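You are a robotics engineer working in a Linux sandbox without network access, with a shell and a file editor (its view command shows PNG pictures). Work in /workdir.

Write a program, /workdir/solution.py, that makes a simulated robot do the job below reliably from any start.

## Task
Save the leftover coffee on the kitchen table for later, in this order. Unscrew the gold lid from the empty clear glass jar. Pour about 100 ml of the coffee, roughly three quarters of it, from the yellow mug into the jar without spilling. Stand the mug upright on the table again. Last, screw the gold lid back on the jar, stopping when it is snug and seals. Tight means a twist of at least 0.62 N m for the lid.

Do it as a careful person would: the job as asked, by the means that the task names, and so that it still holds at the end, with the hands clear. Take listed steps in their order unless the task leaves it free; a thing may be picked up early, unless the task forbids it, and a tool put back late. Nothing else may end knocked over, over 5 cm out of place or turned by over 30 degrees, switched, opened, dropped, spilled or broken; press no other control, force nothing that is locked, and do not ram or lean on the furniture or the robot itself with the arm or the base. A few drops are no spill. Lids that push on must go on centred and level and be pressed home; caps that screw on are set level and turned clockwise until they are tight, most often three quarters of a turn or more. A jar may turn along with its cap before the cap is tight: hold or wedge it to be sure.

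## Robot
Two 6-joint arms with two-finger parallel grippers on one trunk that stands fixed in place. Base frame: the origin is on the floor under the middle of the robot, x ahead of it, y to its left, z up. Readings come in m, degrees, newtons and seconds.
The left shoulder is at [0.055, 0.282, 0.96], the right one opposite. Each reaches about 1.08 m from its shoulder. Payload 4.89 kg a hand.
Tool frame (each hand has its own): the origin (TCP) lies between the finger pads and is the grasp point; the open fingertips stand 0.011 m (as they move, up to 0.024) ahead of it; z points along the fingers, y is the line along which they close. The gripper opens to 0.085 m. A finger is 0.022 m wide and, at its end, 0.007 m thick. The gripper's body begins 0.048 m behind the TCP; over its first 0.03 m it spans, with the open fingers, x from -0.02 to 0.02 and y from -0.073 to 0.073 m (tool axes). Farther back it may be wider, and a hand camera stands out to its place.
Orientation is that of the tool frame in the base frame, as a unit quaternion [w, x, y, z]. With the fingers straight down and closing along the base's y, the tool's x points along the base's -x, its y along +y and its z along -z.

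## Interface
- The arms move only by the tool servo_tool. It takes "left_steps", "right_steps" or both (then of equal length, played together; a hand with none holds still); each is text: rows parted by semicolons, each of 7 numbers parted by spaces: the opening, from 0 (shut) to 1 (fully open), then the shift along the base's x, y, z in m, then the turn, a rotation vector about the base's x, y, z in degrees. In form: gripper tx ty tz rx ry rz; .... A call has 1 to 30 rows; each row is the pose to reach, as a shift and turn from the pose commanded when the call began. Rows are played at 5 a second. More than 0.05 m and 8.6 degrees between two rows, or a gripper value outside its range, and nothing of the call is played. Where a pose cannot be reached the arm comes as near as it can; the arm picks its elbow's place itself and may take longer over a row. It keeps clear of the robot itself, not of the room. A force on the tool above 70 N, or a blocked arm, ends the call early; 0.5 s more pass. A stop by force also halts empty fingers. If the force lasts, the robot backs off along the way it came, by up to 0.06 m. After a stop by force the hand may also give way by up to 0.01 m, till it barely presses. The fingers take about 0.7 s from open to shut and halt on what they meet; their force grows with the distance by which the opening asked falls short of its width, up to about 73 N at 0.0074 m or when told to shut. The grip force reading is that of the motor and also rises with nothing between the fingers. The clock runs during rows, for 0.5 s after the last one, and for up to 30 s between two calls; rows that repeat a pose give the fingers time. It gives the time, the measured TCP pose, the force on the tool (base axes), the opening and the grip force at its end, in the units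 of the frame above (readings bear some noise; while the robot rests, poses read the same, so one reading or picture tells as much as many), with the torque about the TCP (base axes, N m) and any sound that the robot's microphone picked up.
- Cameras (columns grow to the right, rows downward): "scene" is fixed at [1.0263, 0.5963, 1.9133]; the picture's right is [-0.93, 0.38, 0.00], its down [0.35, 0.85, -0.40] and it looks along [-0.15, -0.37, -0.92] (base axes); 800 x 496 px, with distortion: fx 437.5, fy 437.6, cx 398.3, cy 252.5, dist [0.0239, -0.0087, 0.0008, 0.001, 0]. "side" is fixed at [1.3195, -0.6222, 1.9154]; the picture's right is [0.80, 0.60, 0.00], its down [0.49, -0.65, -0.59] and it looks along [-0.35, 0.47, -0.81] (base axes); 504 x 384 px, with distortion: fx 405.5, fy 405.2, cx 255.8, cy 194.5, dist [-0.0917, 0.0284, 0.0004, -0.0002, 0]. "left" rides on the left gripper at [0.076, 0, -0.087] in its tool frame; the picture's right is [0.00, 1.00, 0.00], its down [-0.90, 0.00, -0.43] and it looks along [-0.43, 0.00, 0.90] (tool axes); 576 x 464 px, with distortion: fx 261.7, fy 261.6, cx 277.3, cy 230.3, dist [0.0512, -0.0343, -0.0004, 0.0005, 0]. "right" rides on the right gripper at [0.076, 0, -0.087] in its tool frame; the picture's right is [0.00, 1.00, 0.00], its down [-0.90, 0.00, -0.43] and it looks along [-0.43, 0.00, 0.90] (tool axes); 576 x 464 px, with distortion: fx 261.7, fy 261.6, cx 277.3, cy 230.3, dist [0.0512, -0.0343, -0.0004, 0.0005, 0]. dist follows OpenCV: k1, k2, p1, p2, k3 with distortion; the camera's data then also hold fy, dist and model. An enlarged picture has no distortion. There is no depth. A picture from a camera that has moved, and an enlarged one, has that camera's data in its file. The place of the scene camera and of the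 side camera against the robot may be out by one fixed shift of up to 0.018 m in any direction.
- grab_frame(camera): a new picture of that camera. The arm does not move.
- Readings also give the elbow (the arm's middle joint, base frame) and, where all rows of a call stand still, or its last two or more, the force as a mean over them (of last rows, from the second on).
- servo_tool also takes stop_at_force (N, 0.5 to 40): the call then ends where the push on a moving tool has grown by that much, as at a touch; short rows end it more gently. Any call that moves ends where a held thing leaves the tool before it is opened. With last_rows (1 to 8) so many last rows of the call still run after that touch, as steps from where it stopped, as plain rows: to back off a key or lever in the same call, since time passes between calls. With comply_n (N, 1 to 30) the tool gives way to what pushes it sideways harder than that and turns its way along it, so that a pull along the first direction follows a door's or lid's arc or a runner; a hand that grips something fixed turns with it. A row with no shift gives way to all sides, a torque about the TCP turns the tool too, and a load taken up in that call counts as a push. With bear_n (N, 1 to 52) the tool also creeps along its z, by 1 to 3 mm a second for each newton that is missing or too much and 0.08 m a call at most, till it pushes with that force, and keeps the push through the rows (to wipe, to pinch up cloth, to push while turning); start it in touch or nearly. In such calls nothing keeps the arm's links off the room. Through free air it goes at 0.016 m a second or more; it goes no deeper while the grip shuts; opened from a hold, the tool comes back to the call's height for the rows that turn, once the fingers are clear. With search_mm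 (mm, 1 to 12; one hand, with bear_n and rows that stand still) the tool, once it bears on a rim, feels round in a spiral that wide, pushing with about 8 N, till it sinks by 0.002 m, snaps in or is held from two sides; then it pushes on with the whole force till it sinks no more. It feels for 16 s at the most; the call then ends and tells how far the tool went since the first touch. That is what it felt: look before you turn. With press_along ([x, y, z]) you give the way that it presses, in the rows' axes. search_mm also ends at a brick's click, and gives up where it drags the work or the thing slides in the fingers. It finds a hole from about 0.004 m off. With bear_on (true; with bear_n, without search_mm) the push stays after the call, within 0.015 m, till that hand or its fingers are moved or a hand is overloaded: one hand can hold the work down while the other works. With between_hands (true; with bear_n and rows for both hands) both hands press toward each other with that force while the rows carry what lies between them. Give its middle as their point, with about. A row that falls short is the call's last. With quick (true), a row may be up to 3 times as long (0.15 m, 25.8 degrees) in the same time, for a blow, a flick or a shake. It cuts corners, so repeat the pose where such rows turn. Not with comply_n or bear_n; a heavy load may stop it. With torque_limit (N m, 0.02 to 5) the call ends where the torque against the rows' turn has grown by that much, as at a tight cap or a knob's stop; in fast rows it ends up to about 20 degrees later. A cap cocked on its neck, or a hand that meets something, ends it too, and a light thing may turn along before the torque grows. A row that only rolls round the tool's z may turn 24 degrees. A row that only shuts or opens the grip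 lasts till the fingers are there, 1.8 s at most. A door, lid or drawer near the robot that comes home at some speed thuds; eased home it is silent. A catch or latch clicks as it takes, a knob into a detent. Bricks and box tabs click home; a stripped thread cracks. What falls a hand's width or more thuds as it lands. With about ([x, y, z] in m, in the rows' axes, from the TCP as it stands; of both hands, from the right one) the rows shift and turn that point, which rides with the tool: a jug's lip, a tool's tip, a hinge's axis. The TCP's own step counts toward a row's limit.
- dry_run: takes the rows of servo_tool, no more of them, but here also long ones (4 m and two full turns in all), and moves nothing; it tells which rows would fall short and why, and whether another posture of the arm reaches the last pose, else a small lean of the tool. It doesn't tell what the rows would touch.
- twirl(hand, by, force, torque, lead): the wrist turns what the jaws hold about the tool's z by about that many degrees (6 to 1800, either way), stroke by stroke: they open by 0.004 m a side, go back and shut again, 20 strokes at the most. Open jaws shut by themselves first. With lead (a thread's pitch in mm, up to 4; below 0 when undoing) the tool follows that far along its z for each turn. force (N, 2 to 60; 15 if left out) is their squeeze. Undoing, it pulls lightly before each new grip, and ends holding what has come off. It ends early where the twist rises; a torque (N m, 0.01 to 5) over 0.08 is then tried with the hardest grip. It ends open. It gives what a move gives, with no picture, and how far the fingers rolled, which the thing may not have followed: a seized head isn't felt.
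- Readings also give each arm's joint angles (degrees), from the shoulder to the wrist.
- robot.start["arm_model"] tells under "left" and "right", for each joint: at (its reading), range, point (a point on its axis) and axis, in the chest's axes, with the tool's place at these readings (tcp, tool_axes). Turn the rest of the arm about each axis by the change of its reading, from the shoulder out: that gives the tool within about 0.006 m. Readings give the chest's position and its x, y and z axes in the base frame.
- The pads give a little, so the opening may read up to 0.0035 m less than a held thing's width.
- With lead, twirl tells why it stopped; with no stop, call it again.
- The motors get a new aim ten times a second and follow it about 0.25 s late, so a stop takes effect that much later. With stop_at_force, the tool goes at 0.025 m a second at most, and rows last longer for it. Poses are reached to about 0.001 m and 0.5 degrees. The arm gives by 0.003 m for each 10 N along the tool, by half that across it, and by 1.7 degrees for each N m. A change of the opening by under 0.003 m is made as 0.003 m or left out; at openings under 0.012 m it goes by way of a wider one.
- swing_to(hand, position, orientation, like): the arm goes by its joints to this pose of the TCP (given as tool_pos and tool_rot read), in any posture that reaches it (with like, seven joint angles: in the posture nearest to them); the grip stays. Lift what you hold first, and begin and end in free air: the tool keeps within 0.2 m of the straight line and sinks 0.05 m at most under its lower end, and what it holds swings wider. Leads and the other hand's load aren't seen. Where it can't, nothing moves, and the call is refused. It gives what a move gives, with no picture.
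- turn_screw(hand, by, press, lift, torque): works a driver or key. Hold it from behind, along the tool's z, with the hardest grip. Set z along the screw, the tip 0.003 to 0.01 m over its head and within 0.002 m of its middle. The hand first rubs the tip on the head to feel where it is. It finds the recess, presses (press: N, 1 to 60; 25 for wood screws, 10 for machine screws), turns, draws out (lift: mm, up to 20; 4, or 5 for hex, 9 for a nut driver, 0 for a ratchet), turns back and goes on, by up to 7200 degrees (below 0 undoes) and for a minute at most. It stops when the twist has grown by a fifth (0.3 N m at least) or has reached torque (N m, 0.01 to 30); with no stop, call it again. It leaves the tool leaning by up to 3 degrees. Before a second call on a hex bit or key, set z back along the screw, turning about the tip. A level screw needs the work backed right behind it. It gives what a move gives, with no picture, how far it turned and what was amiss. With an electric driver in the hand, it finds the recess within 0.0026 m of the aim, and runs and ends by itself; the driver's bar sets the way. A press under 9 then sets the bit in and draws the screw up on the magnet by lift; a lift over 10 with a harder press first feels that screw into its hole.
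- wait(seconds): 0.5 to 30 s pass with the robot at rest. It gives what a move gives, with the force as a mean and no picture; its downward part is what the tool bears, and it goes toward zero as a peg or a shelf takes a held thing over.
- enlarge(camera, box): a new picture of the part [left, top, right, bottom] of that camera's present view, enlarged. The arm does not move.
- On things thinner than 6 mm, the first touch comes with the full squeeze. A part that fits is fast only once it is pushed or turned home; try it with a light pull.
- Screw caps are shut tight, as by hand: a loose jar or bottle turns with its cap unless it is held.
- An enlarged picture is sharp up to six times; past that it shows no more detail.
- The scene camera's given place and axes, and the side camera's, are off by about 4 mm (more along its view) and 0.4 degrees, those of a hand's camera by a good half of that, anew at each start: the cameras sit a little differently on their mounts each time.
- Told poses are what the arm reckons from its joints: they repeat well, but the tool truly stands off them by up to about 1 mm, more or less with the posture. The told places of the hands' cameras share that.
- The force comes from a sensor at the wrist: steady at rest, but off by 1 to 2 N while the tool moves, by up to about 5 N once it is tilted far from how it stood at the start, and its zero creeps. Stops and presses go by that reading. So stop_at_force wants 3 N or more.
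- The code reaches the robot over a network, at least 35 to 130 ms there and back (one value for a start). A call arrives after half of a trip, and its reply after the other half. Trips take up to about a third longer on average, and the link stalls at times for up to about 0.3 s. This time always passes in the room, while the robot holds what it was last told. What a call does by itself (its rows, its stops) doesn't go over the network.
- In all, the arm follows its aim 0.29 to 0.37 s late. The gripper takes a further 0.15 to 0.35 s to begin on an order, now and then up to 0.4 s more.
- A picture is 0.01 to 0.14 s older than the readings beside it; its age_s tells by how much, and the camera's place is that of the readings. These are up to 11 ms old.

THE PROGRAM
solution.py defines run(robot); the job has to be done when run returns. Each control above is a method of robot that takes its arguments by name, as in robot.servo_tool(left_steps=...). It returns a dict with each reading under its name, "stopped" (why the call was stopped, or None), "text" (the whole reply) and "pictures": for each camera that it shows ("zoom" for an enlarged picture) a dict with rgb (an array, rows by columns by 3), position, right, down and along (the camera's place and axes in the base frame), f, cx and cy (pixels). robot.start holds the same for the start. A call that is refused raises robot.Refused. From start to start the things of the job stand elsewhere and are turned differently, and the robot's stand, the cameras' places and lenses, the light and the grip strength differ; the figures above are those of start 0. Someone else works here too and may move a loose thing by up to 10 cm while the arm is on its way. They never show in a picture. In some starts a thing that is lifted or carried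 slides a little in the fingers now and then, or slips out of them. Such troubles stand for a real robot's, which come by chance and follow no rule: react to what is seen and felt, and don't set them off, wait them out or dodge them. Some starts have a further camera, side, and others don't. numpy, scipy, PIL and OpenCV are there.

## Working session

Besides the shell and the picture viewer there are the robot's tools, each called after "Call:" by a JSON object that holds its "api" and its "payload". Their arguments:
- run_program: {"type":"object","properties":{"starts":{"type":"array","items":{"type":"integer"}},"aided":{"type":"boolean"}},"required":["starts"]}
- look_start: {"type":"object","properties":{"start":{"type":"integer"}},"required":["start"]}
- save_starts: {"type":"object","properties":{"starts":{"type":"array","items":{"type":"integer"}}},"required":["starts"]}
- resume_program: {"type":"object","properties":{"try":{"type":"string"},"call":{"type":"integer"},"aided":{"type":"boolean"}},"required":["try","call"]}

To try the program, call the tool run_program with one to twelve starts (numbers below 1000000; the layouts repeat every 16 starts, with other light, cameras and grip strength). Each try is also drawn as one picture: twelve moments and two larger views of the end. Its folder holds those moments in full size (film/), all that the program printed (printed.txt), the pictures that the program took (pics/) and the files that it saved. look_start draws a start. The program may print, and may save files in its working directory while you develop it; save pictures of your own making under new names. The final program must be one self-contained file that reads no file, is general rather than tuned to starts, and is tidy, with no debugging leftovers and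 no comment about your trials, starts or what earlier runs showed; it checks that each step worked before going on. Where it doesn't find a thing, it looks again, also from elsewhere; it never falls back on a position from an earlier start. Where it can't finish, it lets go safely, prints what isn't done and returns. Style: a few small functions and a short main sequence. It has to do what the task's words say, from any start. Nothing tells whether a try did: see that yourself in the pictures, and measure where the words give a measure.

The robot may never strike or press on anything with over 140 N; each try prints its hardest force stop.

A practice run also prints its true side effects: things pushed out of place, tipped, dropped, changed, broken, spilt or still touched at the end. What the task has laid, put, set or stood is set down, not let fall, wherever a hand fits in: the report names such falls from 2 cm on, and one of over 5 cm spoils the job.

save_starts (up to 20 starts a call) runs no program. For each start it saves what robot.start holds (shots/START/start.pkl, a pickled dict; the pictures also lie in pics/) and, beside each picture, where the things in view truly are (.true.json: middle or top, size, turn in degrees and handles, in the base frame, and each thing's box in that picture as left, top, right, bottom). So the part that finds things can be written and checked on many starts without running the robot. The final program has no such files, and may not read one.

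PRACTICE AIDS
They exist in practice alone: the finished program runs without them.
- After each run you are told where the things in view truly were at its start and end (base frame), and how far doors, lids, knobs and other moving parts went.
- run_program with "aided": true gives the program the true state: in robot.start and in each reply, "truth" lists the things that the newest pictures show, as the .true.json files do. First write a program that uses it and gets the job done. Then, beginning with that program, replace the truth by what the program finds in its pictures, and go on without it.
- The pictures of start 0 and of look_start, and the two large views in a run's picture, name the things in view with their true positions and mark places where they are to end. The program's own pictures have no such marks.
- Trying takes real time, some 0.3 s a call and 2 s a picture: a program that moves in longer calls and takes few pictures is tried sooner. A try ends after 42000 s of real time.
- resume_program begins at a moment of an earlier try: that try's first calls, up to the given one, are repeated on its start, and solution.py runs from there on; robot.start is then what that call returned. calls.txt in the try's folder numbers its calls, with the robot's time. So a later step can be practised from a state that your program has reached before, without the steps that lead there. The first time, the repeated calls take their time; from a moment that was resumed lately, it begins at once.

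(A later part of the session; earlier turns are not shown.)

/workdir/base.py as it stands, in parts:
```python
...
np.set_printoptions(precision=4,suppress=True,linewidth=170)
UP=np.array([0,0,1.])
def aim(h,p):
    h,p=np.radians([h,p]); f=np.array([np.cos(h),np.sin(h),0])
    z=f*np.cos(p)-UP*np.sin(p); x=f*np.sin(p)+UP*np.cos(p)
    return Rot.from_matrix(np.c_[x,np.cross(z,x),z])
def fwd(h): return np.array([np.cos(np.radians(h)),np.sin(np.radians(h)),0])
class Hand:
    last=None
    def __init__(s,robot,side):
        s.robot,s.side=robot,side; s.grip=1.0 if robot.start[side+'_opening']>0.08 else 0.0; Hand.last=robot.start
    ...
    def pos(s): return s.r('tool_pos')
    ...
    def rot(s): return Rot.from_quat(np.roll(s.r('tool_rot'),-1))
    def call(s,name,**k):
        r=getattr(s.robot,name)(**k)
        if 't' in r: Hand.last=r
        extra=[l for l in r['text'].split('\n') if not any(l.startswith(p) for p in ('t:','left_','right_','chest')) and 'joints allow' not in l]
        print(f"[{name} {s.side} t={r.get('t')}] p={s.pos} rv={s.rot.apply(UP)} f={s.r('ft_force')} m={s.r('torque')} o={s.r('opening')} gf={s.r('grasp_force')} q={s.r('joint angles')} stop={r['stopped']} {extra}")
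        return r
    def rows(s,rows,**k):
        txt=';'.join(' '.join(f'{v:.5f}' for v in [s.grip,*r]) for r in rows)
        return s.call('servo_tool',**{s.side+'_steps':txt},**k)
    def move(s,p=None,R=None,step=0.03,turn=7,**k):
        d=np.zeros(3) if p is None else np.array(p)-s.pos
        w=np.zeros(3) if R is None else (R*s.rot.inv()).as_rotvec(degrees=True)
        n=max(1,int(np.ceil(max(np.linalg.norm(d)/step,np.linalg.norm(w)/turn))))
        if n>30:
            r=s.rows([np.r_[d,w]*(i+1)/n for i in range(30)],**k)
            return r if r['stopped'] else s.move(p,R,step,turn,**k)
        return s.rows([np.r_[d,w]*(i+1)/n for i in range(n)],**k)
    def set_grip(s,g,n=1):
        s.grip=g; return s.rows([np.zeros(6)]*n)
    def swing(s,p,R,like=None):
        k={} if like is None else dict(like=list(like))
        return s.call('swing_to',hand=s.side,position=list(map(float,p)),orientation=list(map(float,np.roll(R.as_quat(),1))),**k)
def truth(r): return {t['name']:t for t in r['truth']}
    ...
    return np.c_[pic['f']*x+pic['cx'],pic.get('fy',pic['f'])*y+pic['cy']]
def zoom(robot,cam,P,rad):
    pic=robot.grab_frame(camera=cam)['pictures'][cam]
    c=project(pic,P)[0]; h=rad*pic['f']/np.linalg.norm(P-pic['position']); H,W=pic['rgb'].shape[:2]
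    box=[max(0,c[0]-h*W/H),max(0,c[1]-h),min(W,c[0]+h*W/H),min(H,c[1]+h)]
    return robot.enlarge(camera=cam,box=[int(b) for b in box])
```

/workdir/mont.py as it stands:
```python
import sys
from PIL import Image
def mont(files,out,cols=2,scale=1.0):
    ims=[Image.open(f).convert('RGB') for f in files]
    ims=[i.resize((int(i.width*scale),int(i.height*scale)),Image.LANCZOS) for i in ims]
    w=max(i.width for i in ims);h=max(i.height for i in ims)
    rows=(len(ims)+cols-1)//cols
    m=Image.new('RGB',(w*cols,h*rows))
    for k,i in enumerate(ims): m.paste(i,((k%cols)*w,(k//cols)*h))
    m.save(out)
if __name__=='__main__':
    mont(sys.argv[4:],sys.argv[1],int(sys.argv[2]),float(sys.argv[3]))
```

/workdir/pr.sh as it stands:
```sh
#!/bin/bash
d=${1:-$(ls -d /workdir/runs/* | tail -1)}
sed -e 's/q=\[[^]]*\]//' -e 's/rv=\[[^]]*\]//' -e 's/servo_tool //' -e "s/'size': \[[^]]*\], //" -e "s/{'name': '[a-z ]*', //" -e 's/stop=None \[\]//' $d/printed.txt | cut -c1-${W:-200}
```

View /workdir/runs/007_start3/film.png

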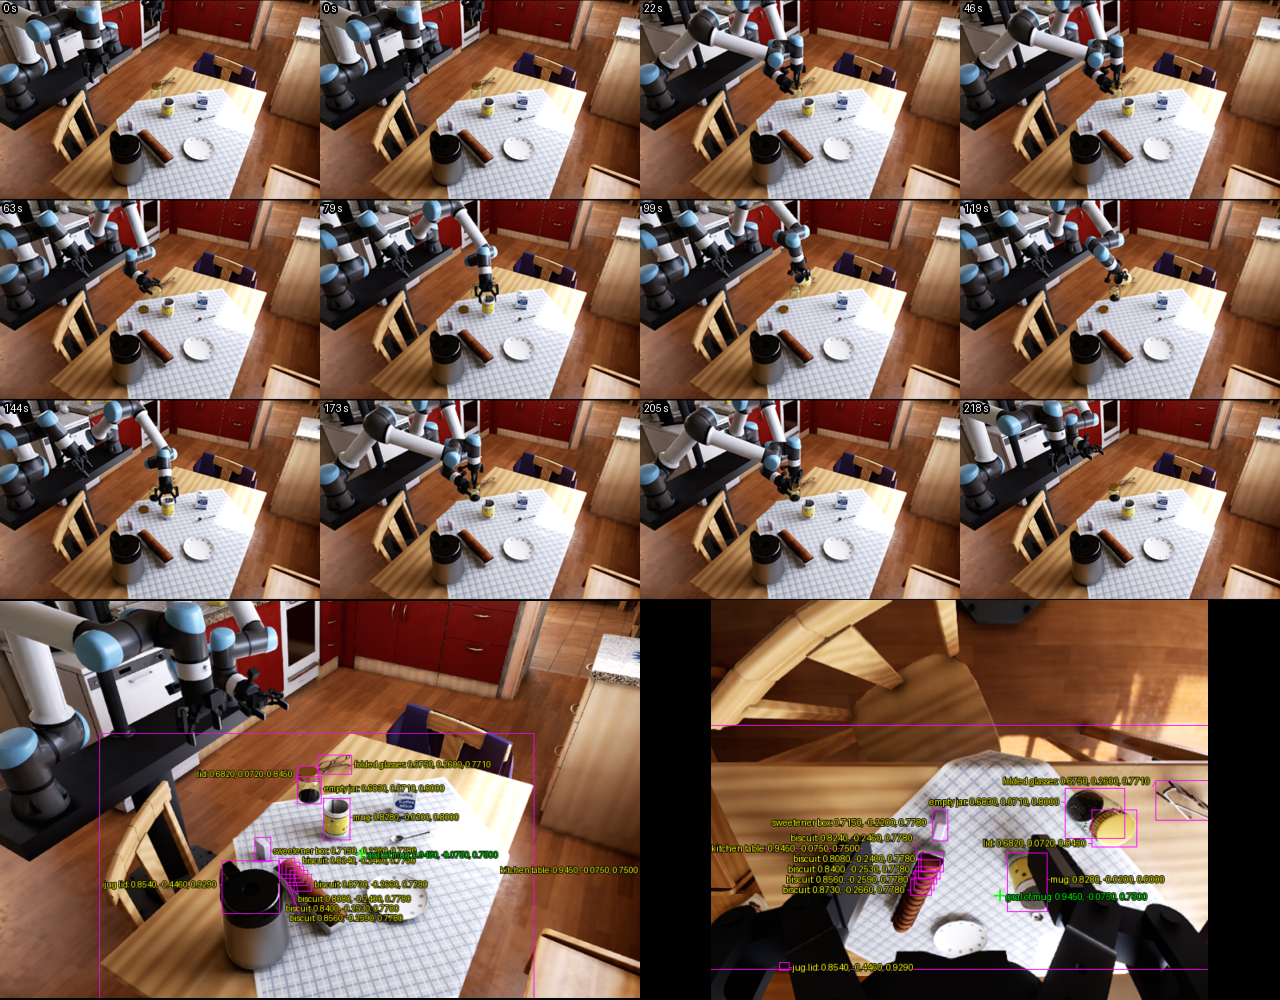

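```bash
cd /workdir/runs/007_start3/pics; ls *.png | tr '\n' ' '; z=($(ls *zoom.png)); python3 ../../../mont.py /workdir/pics/a.png 3 0.9 ${z[@]:0:9}
```

```text
000_left.png 000_right.png 000_scene.png 000_side.png 001_scene.png 002_scene.png 003_scene.png 007_left.png 010_left.png 013_right.png 036_right.png 037_left.png 042_right.png 046_right.png 052_scene.png 054_left.png 057_left.png 060_left.png 063_left.png 065_left.png 066_right.png 069_left.png 071_left.png 075_left.png 076_right.png 077_zoom.png 081_left.png 082_right.png 083_zoom.png 086_left.png 087_right.png 088_zoom.png 092_left.png 093_right.png 094_zoom.png 098_left.png 099_right.png 100_zoom.png 103_left.png 104_right.png 105_zoom.png 109_left.png 110_right.png 111_zoom.png 114_left.png 115_right.png 116_zoom.png 120_left.png 121_right.png 122_zoom.png 124_left.png 129_left.png 134_left.png 135_scene.png 138_left.png 142_left.png 143_right.png 146_right.png 151_right.png 152_left.png 154_left.png 155_right.png 157_left.png 160_left.png 166_left.png 172_left.png 178_left.png 187_scene.png 188_zoom.png 
```

View /workdir/pics/a.png

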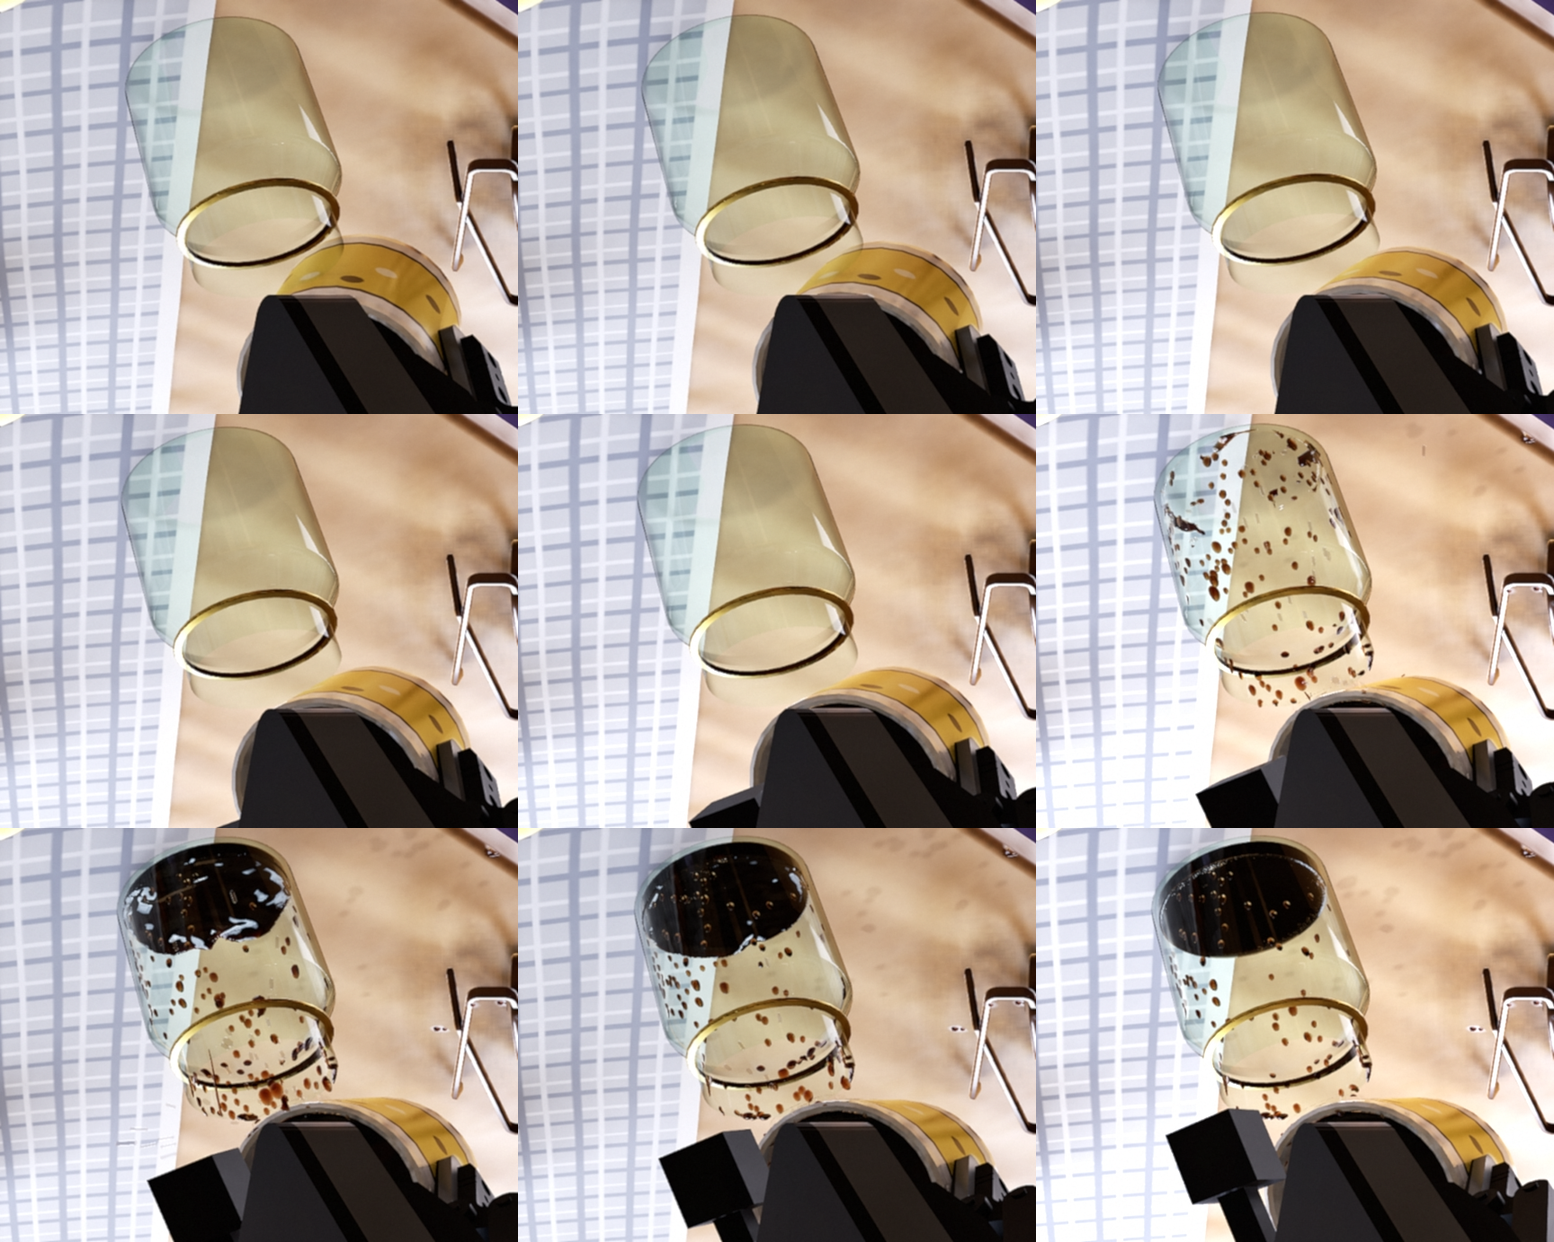

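```bash
cd /workdir/runs/007_start3/pics; python3 ../../../mont.py /workdir/pics/a.png 4 0.8 054_left.png 057_left.png 060_left.png 069_left.png 071_left.png 081_left.png 098_left.png 103_left.png 109_left.png 120_left.png 124_left.png 129_left.png 138_left.png 142_left.png 143_right.png 155_right.png
```

```text
(no output)
```

View /workdir/pics/a.png

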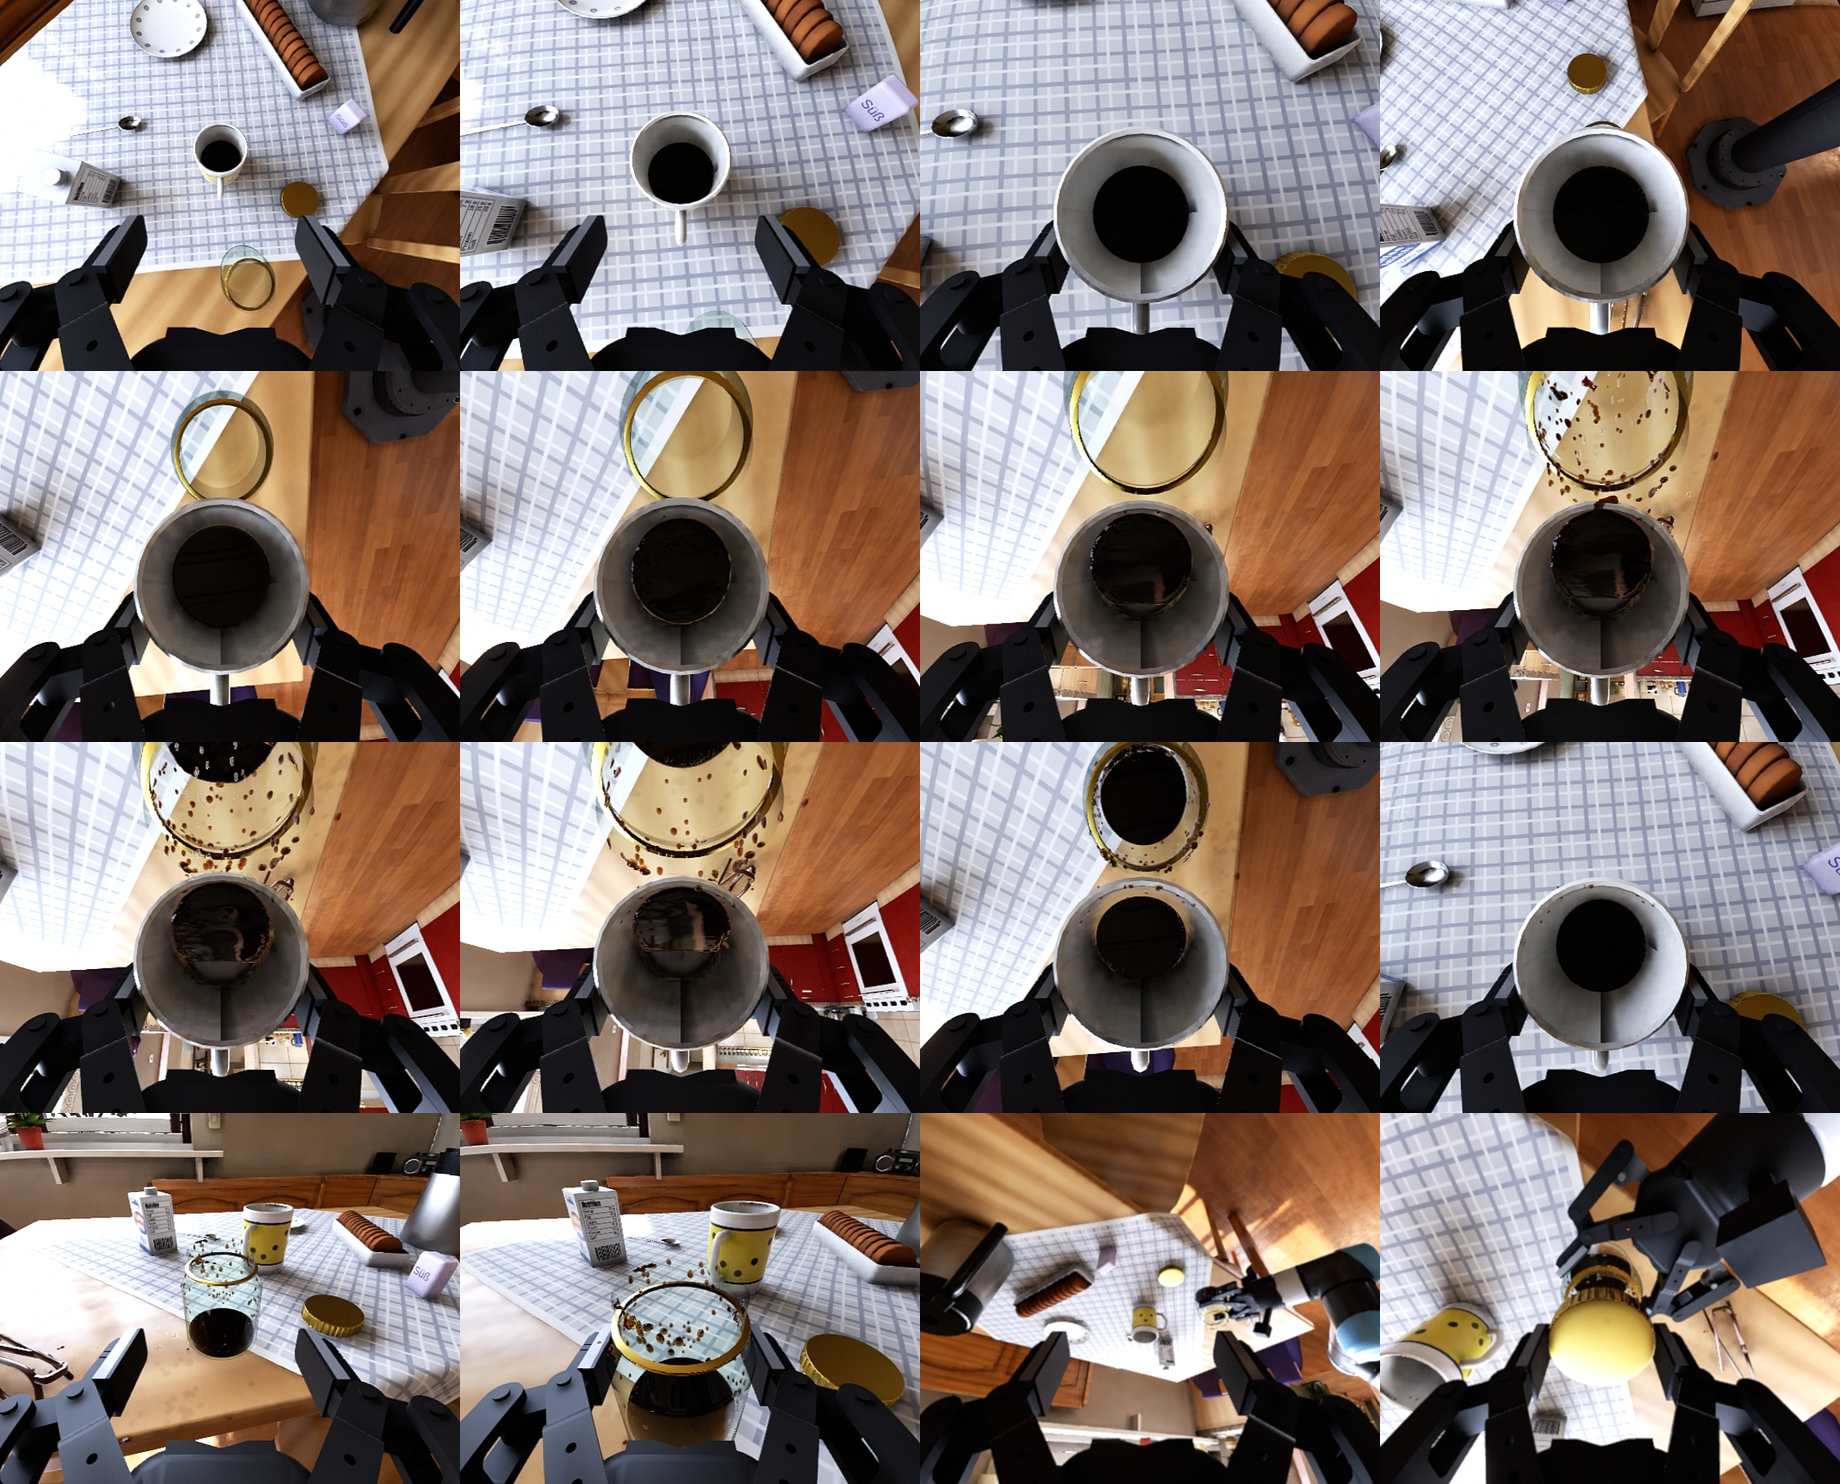

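```bash
cd /workdir; sed -n 44,60p runs/007_start3/calls.txt; cat > exp2.py <<'E'
def tr(robot,name,cams=('right','left','scene')):
    for c in cams:
        t=truth(robot.grab_frame(camera=c))
        if name in t: print('   T',name,t[name]); return t[name]
def run(robot):
    L,R=Hand(robot,'left'),Hand(robot,'right')
    mug=np.array([0.82,-0.008,0.8]); hm=-50; Rm=aim(hm,55); gm=np.r_[mug[:2],0.825]
    L.move(gm-0.07*Rm.apply(UP),Rm)
    L.move(gm,Rm,step=0.015); L.set_grip(0,2)
    L.move(gm+0.125*UP,step=0.015); tr(robot,'mug',('left',))
    top=np.r_[0.689,0.091,0.85]; hp=-100
    liploc=Rm.inv().apply(0.035*fwd(hm)+0.024*UP)
    def pose(t,s=-0.010,hh=None):
        if hh is None: hh=(0.017+(s+0.03)*np.cos(np.radians(t)))/np.sin(np.radians(t))
        Rr=aim(hp,55+t); return top+s*fwd(hp)+hh*UP-Rr.apply(liploc),Rr
    L.move(*pose(0,-0.06,0.125),step=0.015,turn=4)
    L.move(*pose(40,-0.025,0.06),step=0.015,turn=3); tr(robot,'mug',('left',))
    for t in (50,50,56,60,64,68,72,75,78):
        L.move(*pose(t),step=0.004,turn=0.5); L.call('wait',seconds=4); print(t); tr(robot,'mug',('left',)); zoom(robot,'right',top-0.03*UP,0.09)
    L.move(*pose(45,-0.025,0.06),step=0.01,turn=4); tr(robot,'mug',('left',)); tr(robot,'empty jar')
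    L.move(*pose(0,-0.06,0.125),step=0.015,turn=3); tr(robot,'mug',('left',))
E
cat base.py exp2.py > solution.py
```

```text
44 71.2 s grab_frame
45 72.9 s servo_tool
46 73.0 s grab_frame
47 74.9 s servo_tool
48 77.2 s servo_tool
49 77.3 s grab_frame
50 78.7 s servo_tool
51 78.8 s grab_frame
52 81.2 s servo_tool
53 81.3 s grab_frame
54 81.5 s grab_frame
55 85.2 s servo_tool
56 85.3 s grab_frame
57 88.8 s servo_tool
58 89.0 s grab_frame
59 93.1 s servo_tool
60 94.7 s wait
```

Call:
{"api": "resume_program", "payload": {"try": "007_start3", "call": 43, "aided": true}}

```text
start 3: the program ran to its end; ended at 162 s after 58 calls; force stops 0; side effects: mug table is still touched; picture: runs/008_start3/film.png
truly, at the start (base frame, m): empty jar middle [0.69, 0.09, 0.8], turned -90.0 degrees; mug middle [0.82, -0.008, 0.8], turned 130.0 degrees; kitchen table top [0.945, -0.075, 0.75], turned 180.0 degrees; sweetener box middle [0.715, -0.22, 0.778], turned 165.0 degrees; jug lid middle [0.854, -0.446, 0.929], turned to -0.0 degrees (shut 0.0, open 75.0); biscuit middle [0.807, -0.242, 0.778], turned 158.0 degrees; biscuit middle [0.823, -0.249, 0.778], turned 158.0 degrees; biscuit middle [0.839, -0.256, 0.778], turned 158.0 degrees; lid middle [0.688, 0.091, 0.845], turned -90.0 degrees; thermal jug middle [0.837, -0.44, 0.84], turned 162.0 degrees; biscuit middle [0.855, -0.262, 0.778], turned 158.0 degrees; biscuit middle [0.872, -0.269, 0.778], turned 158.0 degrees; folded glasses middle [0.675, 0.26, 0.771], turned -118.0 degrees; biscuit middle [0.888, -0.275, 0.778], turned 158.0 degrees; biscuit middle [0.904, -0.282, 0.778], turned 158.0 degrees; biscuit middle [0.92, -0.288, 0.778], turned 158.0 degrees
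truly, at the end (base frame, m): empty jar middle [0.689, 0.091, 0.8], turned -88.0 degrees; mug middle [0.706, 0.183, 0.926], turned 80.0 degrees; kitchen table top [0.945, -0.075, 0.75], turned 180.0 degrees; folded glasses middle [0.675, 0.26, 0.771], turned -118.0 degrees; milk carton middle [0.97, 0.15, 0.809], turned -155.0 degrees; lid middle [0.687, -0.06, 0.759], turned -135.0 degrees; sweetener box middle [0.715, -0.22, 0.778], turned 165.0 degrees; teaspoon middle [1.035, 0.06, 0.756], turned -130.0 degrees; jug lid middle [0.854, -0.446, 0.929], turned to -0.0 degrees (shut 0.0, open 75.0); biscuit middle [0.807, -0.242, 0.778], turned 157.0 degrees; biscuit middle [0.823, -0.249, 0.778], turned 157.0 degrees; biscuit middle [0.839, -0.255, 0.778], turned 157.0 degrees
truly, parts that move: jug lid turns from 0 (shut) to 75 (open) degrees: -0 at the start, -0 to -0 on the way, -0 at the end
098], 'yaw': 79.0, 'tilt': 67, 'foot_top_z': [0.822, 0.957]}
[servo_tool left t=135.9] p=[0.6965 0.1338 0.9   ] rv=[ 0.1096  0.5908 -0.7993] f=[ 2.9  3.7 -2.9] m=[-0.51  0.39  0.19] o=0.0732 gf=62.8 q=[ 24.8  41.4   0.   73.9 104.8 125.7 108. ] stop=None []
[wait left t=140.6] p=[0.6967 0.1341 0.9   ] rv=[ 0.1096  0.5908 -0.7993] f=[ 3.   3.6 -3. ] m=[-0.48  0.39  0.21] o=0.0732 gf=62.8 q=[ 24.8  41.4   0.   73.9 104.8 125.7 107.9] stop=None []
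72
   T mug {'name': 'mug', 'centre': [0.701, 0.158, 0.892], 'size': [0.105, 0.074, 0.098], 'yaw': 79.0, 'tilt': 71, 'foot_top_z': [0.826, 0.957]}
[servo_tool left t=143.1] p=[0.6966 0.1328 0.9012] rv=[ 0.1106  0.6334 -0.7659] f=[ 2.7  4.1 -3.1] m=[-0.5   0.33  0.19] o=0.0732 gf=62.6 q=[ 25.6  42.5   0.   72.4 102.1 128.3 110.2] stop=None []
[wait left t=147.7] p=[0.6966 0.1328 0.9012] rv=[ 0.1106  0.6334 -0.7659] f=[ 2.8  4.1 -3. ] m=[-0.51  0.35  0.19] o=0.0732 gf=63.5 q=[ 25.6  42.5   0.   72.4 102.1 128.2 110.2] stop=None []
75
   T mug {'name': 'mug', 'centre': [0.701, 0.157, 0.894], 'size': [0.105, 0.074, 0.098], 'yaw': 79.0, 'tilt': 74, 'foot_top_z': [0.83, 0.958]}
[servo_tool left t=149.9] p=[0.6958 0.1314 0.9003] rv=[ 0.1183  0.6737 -0.7294] f=[ 3.1  4.  -3.1] m=[-0.46  0.36  0.24] o=0.0732 gf=62.8 q=[ 26.4  43.5   0.   71.5 100.2 130.9 112.2] stop=None []
[wait left t=154.6] p=[0.6965 0.1308 0.9005] rv=[ 0.1155  0.6749 -0.7288] f=[ 3.3  3.2 -3.1] m=[-0.39  0.39  0.29] o=0.0732 gf=62.9 q=[ 26.5  43.8   0.   70.9  99.4 131.  112.3] stop=None []
78
   T mug {'name': 'mug', 'centre': [0.701, 0.155, 0.895], 'size': [0.105, 0.074, 0.098], 'yaw': 77.0, 'tilt': 77, 'foot_top_z': [0.833, 0.957]}
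[servo_tool left t=157.4] p=[0.6995 0.1569 0.9177] rv=[ 0.0308  0.1741 -0.9842] f=[ 0.6  0.9 -3. ] m=[-0.16  0.1   0.01] o=0.0732 gf=62.6 q=[ 14.8  32.9   0.   81.1 113.1 100.2  94.9] stop=None []
   T mug {'name': 'mug', 'centre': [0.703, 0.174, 0.899], 'size': [0.105, 0.074, 0.098], 'yaw': 79.0, 'tilt': 44, 'foot_top_z': [0.827, 0.971]}
   T empty jar {'name': 'empty jar', 'centre': [0.689, 0.091, 0.8], 'size': [0.074, 0.074, 0.098], 'yaw': -88.0, 'tilt': 2, 'foot_top_z': [0.749, 0.851]}
[servo_tool left t=161.6] p=[0.706  0.1848 0.9514] rv=[-0.0961 -0.5645 -0.8198] f=[-3.6 -1.3 -3.1] m=[ 0.17 -0.45  0.26] o=0.0732 gf=63.0 q=[ -3.   29.4   0.   85.5 106.2  56.   74.4] stop=None []
   T mug {'name': 'mug', 'centre': [0.706, 0.183, 0.926], 'size': [0.105, 0.074, 0.098], 'yaw': 80.0, 'tilt': 1, 'foot_top_z': [0.875, 0.976]}
```

```bash
cd /workdir; ./pr.sh | grep -v '^\[left' | cut -c1-130; d=$(ls -d runs/* | tail -1); cd $d/pics; z=($(ls *zoom.png)); python3 ../../../mont.py /workdir/pics/a.png 3 0.8 ${z[@]:3:6}
```

```text
   T mug 'centre': [0.82, -0.009, 0.925], 'yaw': 130.0, 'tilt': 0, 'foot_top_z': [0.876, 0.974]}
   T mug 'centre': [0.704, 0.172, 0.895], 'yaw': 79.0, 'tilt': 40, 'foot_top_z': [0.823, 0.966]}
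[wait left t=96.5] p=[0.6978 0.1407 0.9007]  f=[ 1.3  1.8 -3.8] m=[-0.3   0.2   0.04] o=0.0732 gf=63.0  
50
   T mug 'centre': [0.701, 0.16, 0.884], 'yaw': 79.0, 'tilt': 50, 'foot_top_z': [0.813, 0.956]}
[wait left t=102.4] p=[0.6978 0.141  0.9003]  f=[ 1.5  1.7 -3.6] m=[-0.3   0.24  0.06] o=0.0732 gf=63.1  
50
   T mug 'centre': [0.702, 0.16, 0.884], 'yaw': 79.0, 'tilt': 50, 'foot_top_z': [0.812, 0.956]}
[wait left t=110.7] p=[0.6974 0.1401 0.8993]  f=[ 1.9  2.3 -4.5] m=[-0.33  0.26  0.08] o=0.0732 gf=63.3  
56
   T mug 'centre': [0.701, 0.161, 0.885], 'yaw': 79.0, 'tilt': 55, 'foot_top_z': [0.814, 0.956]}
[wait left t=118.2] p=[0.6976 0.1377 0.8997]  f=[ 1.5  2.7 -3.5] m=[-0.43  0.23  0.07] o=0.0732 gf=62.9  
60
   T mug 'centre': [0.702, 0.159, 0.887], 'yaw': 79.0, 'tilt': 60, 'foot_top_z': [0.817, 0.957]}
[wait left t=125.5] p=[0.6972 0.1376 0.9002]  f=[ 2.5  3.2 -4.4] m=[-0.41  0.34  0.13] o=0.0732 gf=62.9  
64
   T mug 'centre': [0.701, 0.16, 0.889], 'yaw': 79.0, 'tilt': 63, 'foot_top_z': [0.819, 0.958]}
[wait left t=133.0] p=[0.6966 0.1357 0.8998]  f=[ 2.   3.5 -3.7] m=[-0.46  0.26  0.11] o=0.0732 gf=62.9  
68
   T mug 'centre': [0.701, 0.159, 0.89], 'yaw': 79.0, 'tilt': 67, 'foot_top_z': [0.822, 0.957]}
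[wait left t=140.6] p=[0.6967 0.1341 0.9   ]  f=[ 3.   3.6 -3. ] m=[-0.48  0.39  0.21] o=0.0732 gf=62.8  
72
   T mug 'centre': [0.701, 0.158, 0.892], 'yaw': 79.0, 'tilt': 71, 'foot_top_z': [0.826, 0.957]}
[wait left t=147.7] p=[0.6966 0.1328 0.9012]  f=[ 2.8  4.1 -3. ] m=[-0.51  0.35  0.19] o=0.0732 gf=63.5  
75
   T mug 'centre': [0.701, 0.157, 0.894], 'yaw': 79.0, 'tilt': 74, 'foot_top_z': [0.83, 0.958]}
[wait left t=154.6] p=[0.6965 0.1308 0.9005]  f=[ 3.3  3.2 -3.1] m=[-0.39  0.39  0.29] o=0.0732 gf=62.9  
78
   T mug 'centre': [0.701, 0.155, 0.895], 'yaw': 77.0, 'tilt': 77, 'foot_top_z': [0.833, 0.957]}
   T mug 'centre': [0.703, 0.174, 0.899], 'yaw': 79.0, 'tilt': 44, 'foot_top_z': [0.827, 0.971]}
   T empty jar 'centre': [0.689, 0.091, 0.8], 'yaw': -88.0, 'tilt': 2, 'foot_top_z': [0.749, 0.851]}
   T mug 'centre': [0.706, 0.183, 0.926], 'yaw': 80.0, 'tilt': 1, 'foot_top_z': [0.875, 0.976]}
```

View /workdir/pics/a.png

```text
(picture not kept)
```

```bash
cd /workdir; python3 - <<'E'
s=open('base.py').read()
s=s.replace("UP=np.array([0,0,1.])","UP=np.array([0,0,1.])\nLOG=open('log.txt','w')\ndef log(*a): print(*a,file=LOG,flush=True)\nSHOTS=[]\ndef shot(robot,cam,tag):\n    r=robot.grab_frame(camera=cam); keep(r,cam,tag); return r\ndef keep(r,cam,tag):\n    p=dict(r['pictures'][cam]); p['rgb']=cv2.imencode('.png',p['rgb'])[1]\n    SHOTS.append(dict(tag=tag,pic=p,truth=r.get('truth'),state={k:v for k,v in Hand.last.items() if k.startswith(('left_','right_'))})); pickle.dump(SHOTS[-1],open(f'shot{len(SHOTS):03d}_{tag}.pkl','wb'))")
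s=s.replace('''print(f"[{name} {s.side} t={r.get('t')}] p={s.pos} rv={s.rot.apply(UP)} f={s.r('ft_force')} m={s.r('torque')} o={s.r('opening')} gf={s.r('grasp_force')} q={s.r('joint angles')} stop={r['stopped']} {extra}")''',
'''T=truth(r) if 'truth' in r else {}
        log(f"[{name[:5]} {s.side[0]} t={r.get('t')}] p={s.pos} f={s.r('ft_force')} m={s.r('torque')} o={s.r('opening')} gf={s.r('grasp_force')} {extra} |",*[f"{k[-3:]}{T[k]['centre']} {T[k]['yaw']:.0f}/{T[k]['tilt']}" for k in ('empty jar','lid','mug') if k in T])''')
s=s.replace("def zoom(robot,cam,P,rad):\n    pic=robot.grab_frame(camera=cam)['pictures'][cam]","def zoom(robot,cam,P,rad,pic=None):\n    pic=pic or robot.grab_frame(camera=cam)['pictures'][cam]")
open('base.py','w').write(s)
E
cat > exp.py <<'E'
RB=np.array([0.06,-0.42,0]); LB=np.array([0.06,0.42,0])
def tr(robot,name,cams=('right','left','scene'),tag=None):
    for c in cams+('right','left','scene'):
        t=truth(shot(robot,c,tag or 'x')); tag=None
        if name in t: return np.array(t[name]['centre'])
    raise Exception('not seen '+name)
def grab_jar(robot,L,h,jar,tag):
    Rj=aim(h,8); g=np.r_[jar[:2],0.81]-0.003*fwd(h)
    L.swing(g-0.16*fwd(h)+0.16*UP,Rj,[14,43,0,112,60,-84,0])
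    for i in range(3):
        L.move(g-0.11*fwd(h)+0.07*UP,Rj)
        j=tr(robot,'empty jar',('left',),tag+'_far'); g=np.r_[j[:2],0.81]-0.003*fwd(h)
        L.move(g-0.065*fwd(h)+0.015*UP,Rj)
        jar=j; j=tr(robot,'empty jar',('left',),tag+'_near'); g=np.r_[j[:2],0.81]-0.003*fwd(h)
        if np.linalg.norm(j-jar)<0.004: break
        log('JAR MOVED')
    L.move(g,Rj,step=0.015)
    L.set_grip(0,2); shot(robot,'left',tag+'_held')
    return g
def leave_jar(L,h):
    L.set_grip(1,2); p=L.pos
    L.move(p-0.07*fwd(h)+0.015*UP); L.move(p-0.16*fwd(h)+0.2*UP)
def carry_jar(L,d):
    p=L.pos; L.move(p+0.008*UP); L.move(p+d+0.008*UP,step=0.015); L.move(p+d-0.004*UP,step=0.003,stop_at_force=4)
def run(robot):
    L,R=Hand(robot,'left'),Hand(robot,'right')
    L.move([0.52,0.42,1.12])
    for p in ([0.72,-0.14,1.09],[0.66,0.0,1.10],[0.72,0.13,1.09]):
        R.move(p,aim(180,102)); r=shot(robot,'right','survey')
    jar=tr(robot,'empty jar'); mug=tr(robot,'mug')
    R.move([0.6,-0.2,1.1],aim(180,90))
    h=-28 if jar[0]>mug[0]-0.04 else -12
    g=grab_jar(robot,L,h,jar,'jar')
    d=np.zeros(3)
    while np.linalg.norm((g+d-RB)[:2])>0.875: d=d+[-0.005,-0.001,0]
    if np.any(d): carry_jar(L,d)
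    lid=tr(robot,'lid',('left',))
    R.move(lid+0.07*UP,aim(h+225,90)); shot(robot,'right','lid_hover')
    R.move(lid+0.05*UP,aim(h+135,90)); shot(robot,'right','lid_hover')
    z=0.015
    for k in range(8):
        R.move(lid+z*UP,aim(h+135,90),step=0.015,turn=20 if k else 7)
        R.set_grip(0,1)
        if k==0: shot(robot,'right','lid_gripped')
        R.rows([[0,0,0.001*(i+1)/9,0,0,10*(i+1)] for i in range(9)]); z+=0.0008
        if k>=3:
            r=R.rows([[0,0,0.002*(i+1),0,0,0] for i in range(5)],stop_at_force=6)
            if not r['stopped']: break
        R.set_grip(0.86,1)
    R.move(lid+0.045*UP,aim(h+180,90)); shot(robot,'right','lid_lifted'); shot(robot,'left','lid_lifted_l')
    spot=np.r_[min(lid[0],mug[0]-0.11),lid[1]-0.17,0.75]
    R.move(np.r_[spot[:2],R.pos[2]],aim(235,90)); R.move(spot+0.035*UP)
    R.move(spot+0.015*UP,step=0.003,stop_at_force=4)
    R.set_grip(1,1); R.move(spot+0.16*UP); shot(robot,'right','lid_table')
    Ro=aim(215,122); jar=lid*[1,1,0]+0.77*UP
    R.move(jar-0.35*fwd(35)+0.23*UP-Ro.apply([0.076,0,-0.087]),Ro)
    leave_jar(L,h)
    hm=-50; Rm=aim(hm,55); gm=np.r_[mug[:2],0.823]
    L.swing(gm-0.16*Rm.apply(UP)+0.05*UP,Rm,[14,54,0,80,173,65,152]); mug=tr(robot,'mug',('left',),'mug_far'); gm=np.r_[mug[:2],0.823]
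    for i in range(3):
        L.move(gm-0.07*Rm.apply(UP),Rm)
        m=tr(robot,'mug',('left',),'mug_near'); gm=np.r_[m[:2],0.823]
        if np.linalg.norm(m-mug)<0.004: break
        log('MUG MOVED'); mug=m
    L.move(gm,Rm,step=0.015); L.set_grip(0,2); shot(robot,'left','mug_held')
    L.move(gm+0.02*UP,step=0.01)
    L.move(gm+0.125*UP,step=0.015); shot(robot,'left','mug_lifted')
    r=shot(robot,'right','obs'); opic=r['pictures']['right']; jar=np.array(truth(r)['empty jar']['centre']); top=np.r_[jar[:2],0.85]
    hp=-100
    liploc=Rm.inv().apply(0.035*fwd(hm)+0.026*UP)
    def pose(t,s=-0.010,hh=None):
        if hh is None: hh=(0.015+(s+0.03)*np.cos(np.radians(t)))/np.sin(np.radians(t))
        Rr=aim(hp,55+t); return top+s*fwd(hp)+hh*UP-Rr.apply(liploc),Rr
    L.move(*pose(0,-0.06,0.125),step=0.015,turn=4)
    L.move(*pose(40,-0.025,0.06),step=0.015,turn=3); shot(robot,'left','pour40')
    for t in (50,60,68,74,78):
        L.move(*pose(t),step=0.004,turn=0.8); L.call('wait',seconds=1.5); shot(robot,'left',f'pour{t}'); keep(zoom(robot,'right',top-0.045*UP,0.09,opic),'zoom',f'level{t}')
    L.move(*pose(45,-0.02,0.055),step=0.01,turn=4)
    L.move(*pose(0,-0.06,0.125),step=0.015,turn=3); shot(robot,'left','mug_after')
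    L.move(gm+0.125*UP,Rm,step=0.015,turn=4); L.move(gm+0.012*UP,Rm,step=0.015)
    L.move(gm-0.006*UP,Rm,step=0.003,stop_at_force=5); L.set_grip(1,2)
    L.move(gm-0.16*Rm.apply(UP)+0.05*UP,Rm); keep(zoom(robot,'right',top-0.045*UP,0.09,opic),'zoom',f'levelend')
    g=grab_jar(robot,L,h,jar,'ring')
    R.move(spot+0.16*UP,aim(235,90)); lid=tr(robot,'lid',('right',),'lid_table2'); R.move(lid+0.06*UP); lid=tr(robot,'lid',('right',),'lid_table3')
    R.move(lid+0.016*UP,step=0.01); R.set_grip(0,1); R.move(np.r_[lid[:2],0.9]); l2=tr(robot,'lid',('right',),'lid_held'); off=l2-R.pos
    jar=tr(robot,'empty jar',('left',))
    R.move(np.r_[(jar-off)[:2],0.9]+0.04*fwd(h+45),aim(h+225,90)); shot(robot,'right','ring_top')
    R.move(np.r_[(jar-off)[:2],0.89]); shot(robot,'left','lid_over')
    R.move(np.r_[(jar-off)[:2],0.855],step=0.004,stop_at_force=4)
    for k in range(8):
        r=R.rows([[0,0,0,0,0,-6*(i+1)] for i in range(15)],bear_n=5,torque_limit=0.8)
        if r['stopped']: break
        R.set_grip(0.86,1); R.move(None,aim(h+225,90),turn=20); R.set_grip(0,1)
    R.call('wait',seconds=1)
    for k in range(6):
        if abs(R.r('torque')[2])>0.85: break
        R.rows([[0,0,0,0,0,-1*(i+1)] for i in range(3)]+[[0,0,0,0,0,-3]])
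    R.set_grip(1,1); R.move(R.pos+0.06*UP); R.move([0.55,-0.2,1.08],aim(180,90))
    if np.linalg.norm(d)>0.03: carry_jar(L,-d)
    leave_jar(L,h)
E
cat base.py exp.py > solution.py
```

```text
(no output)
```

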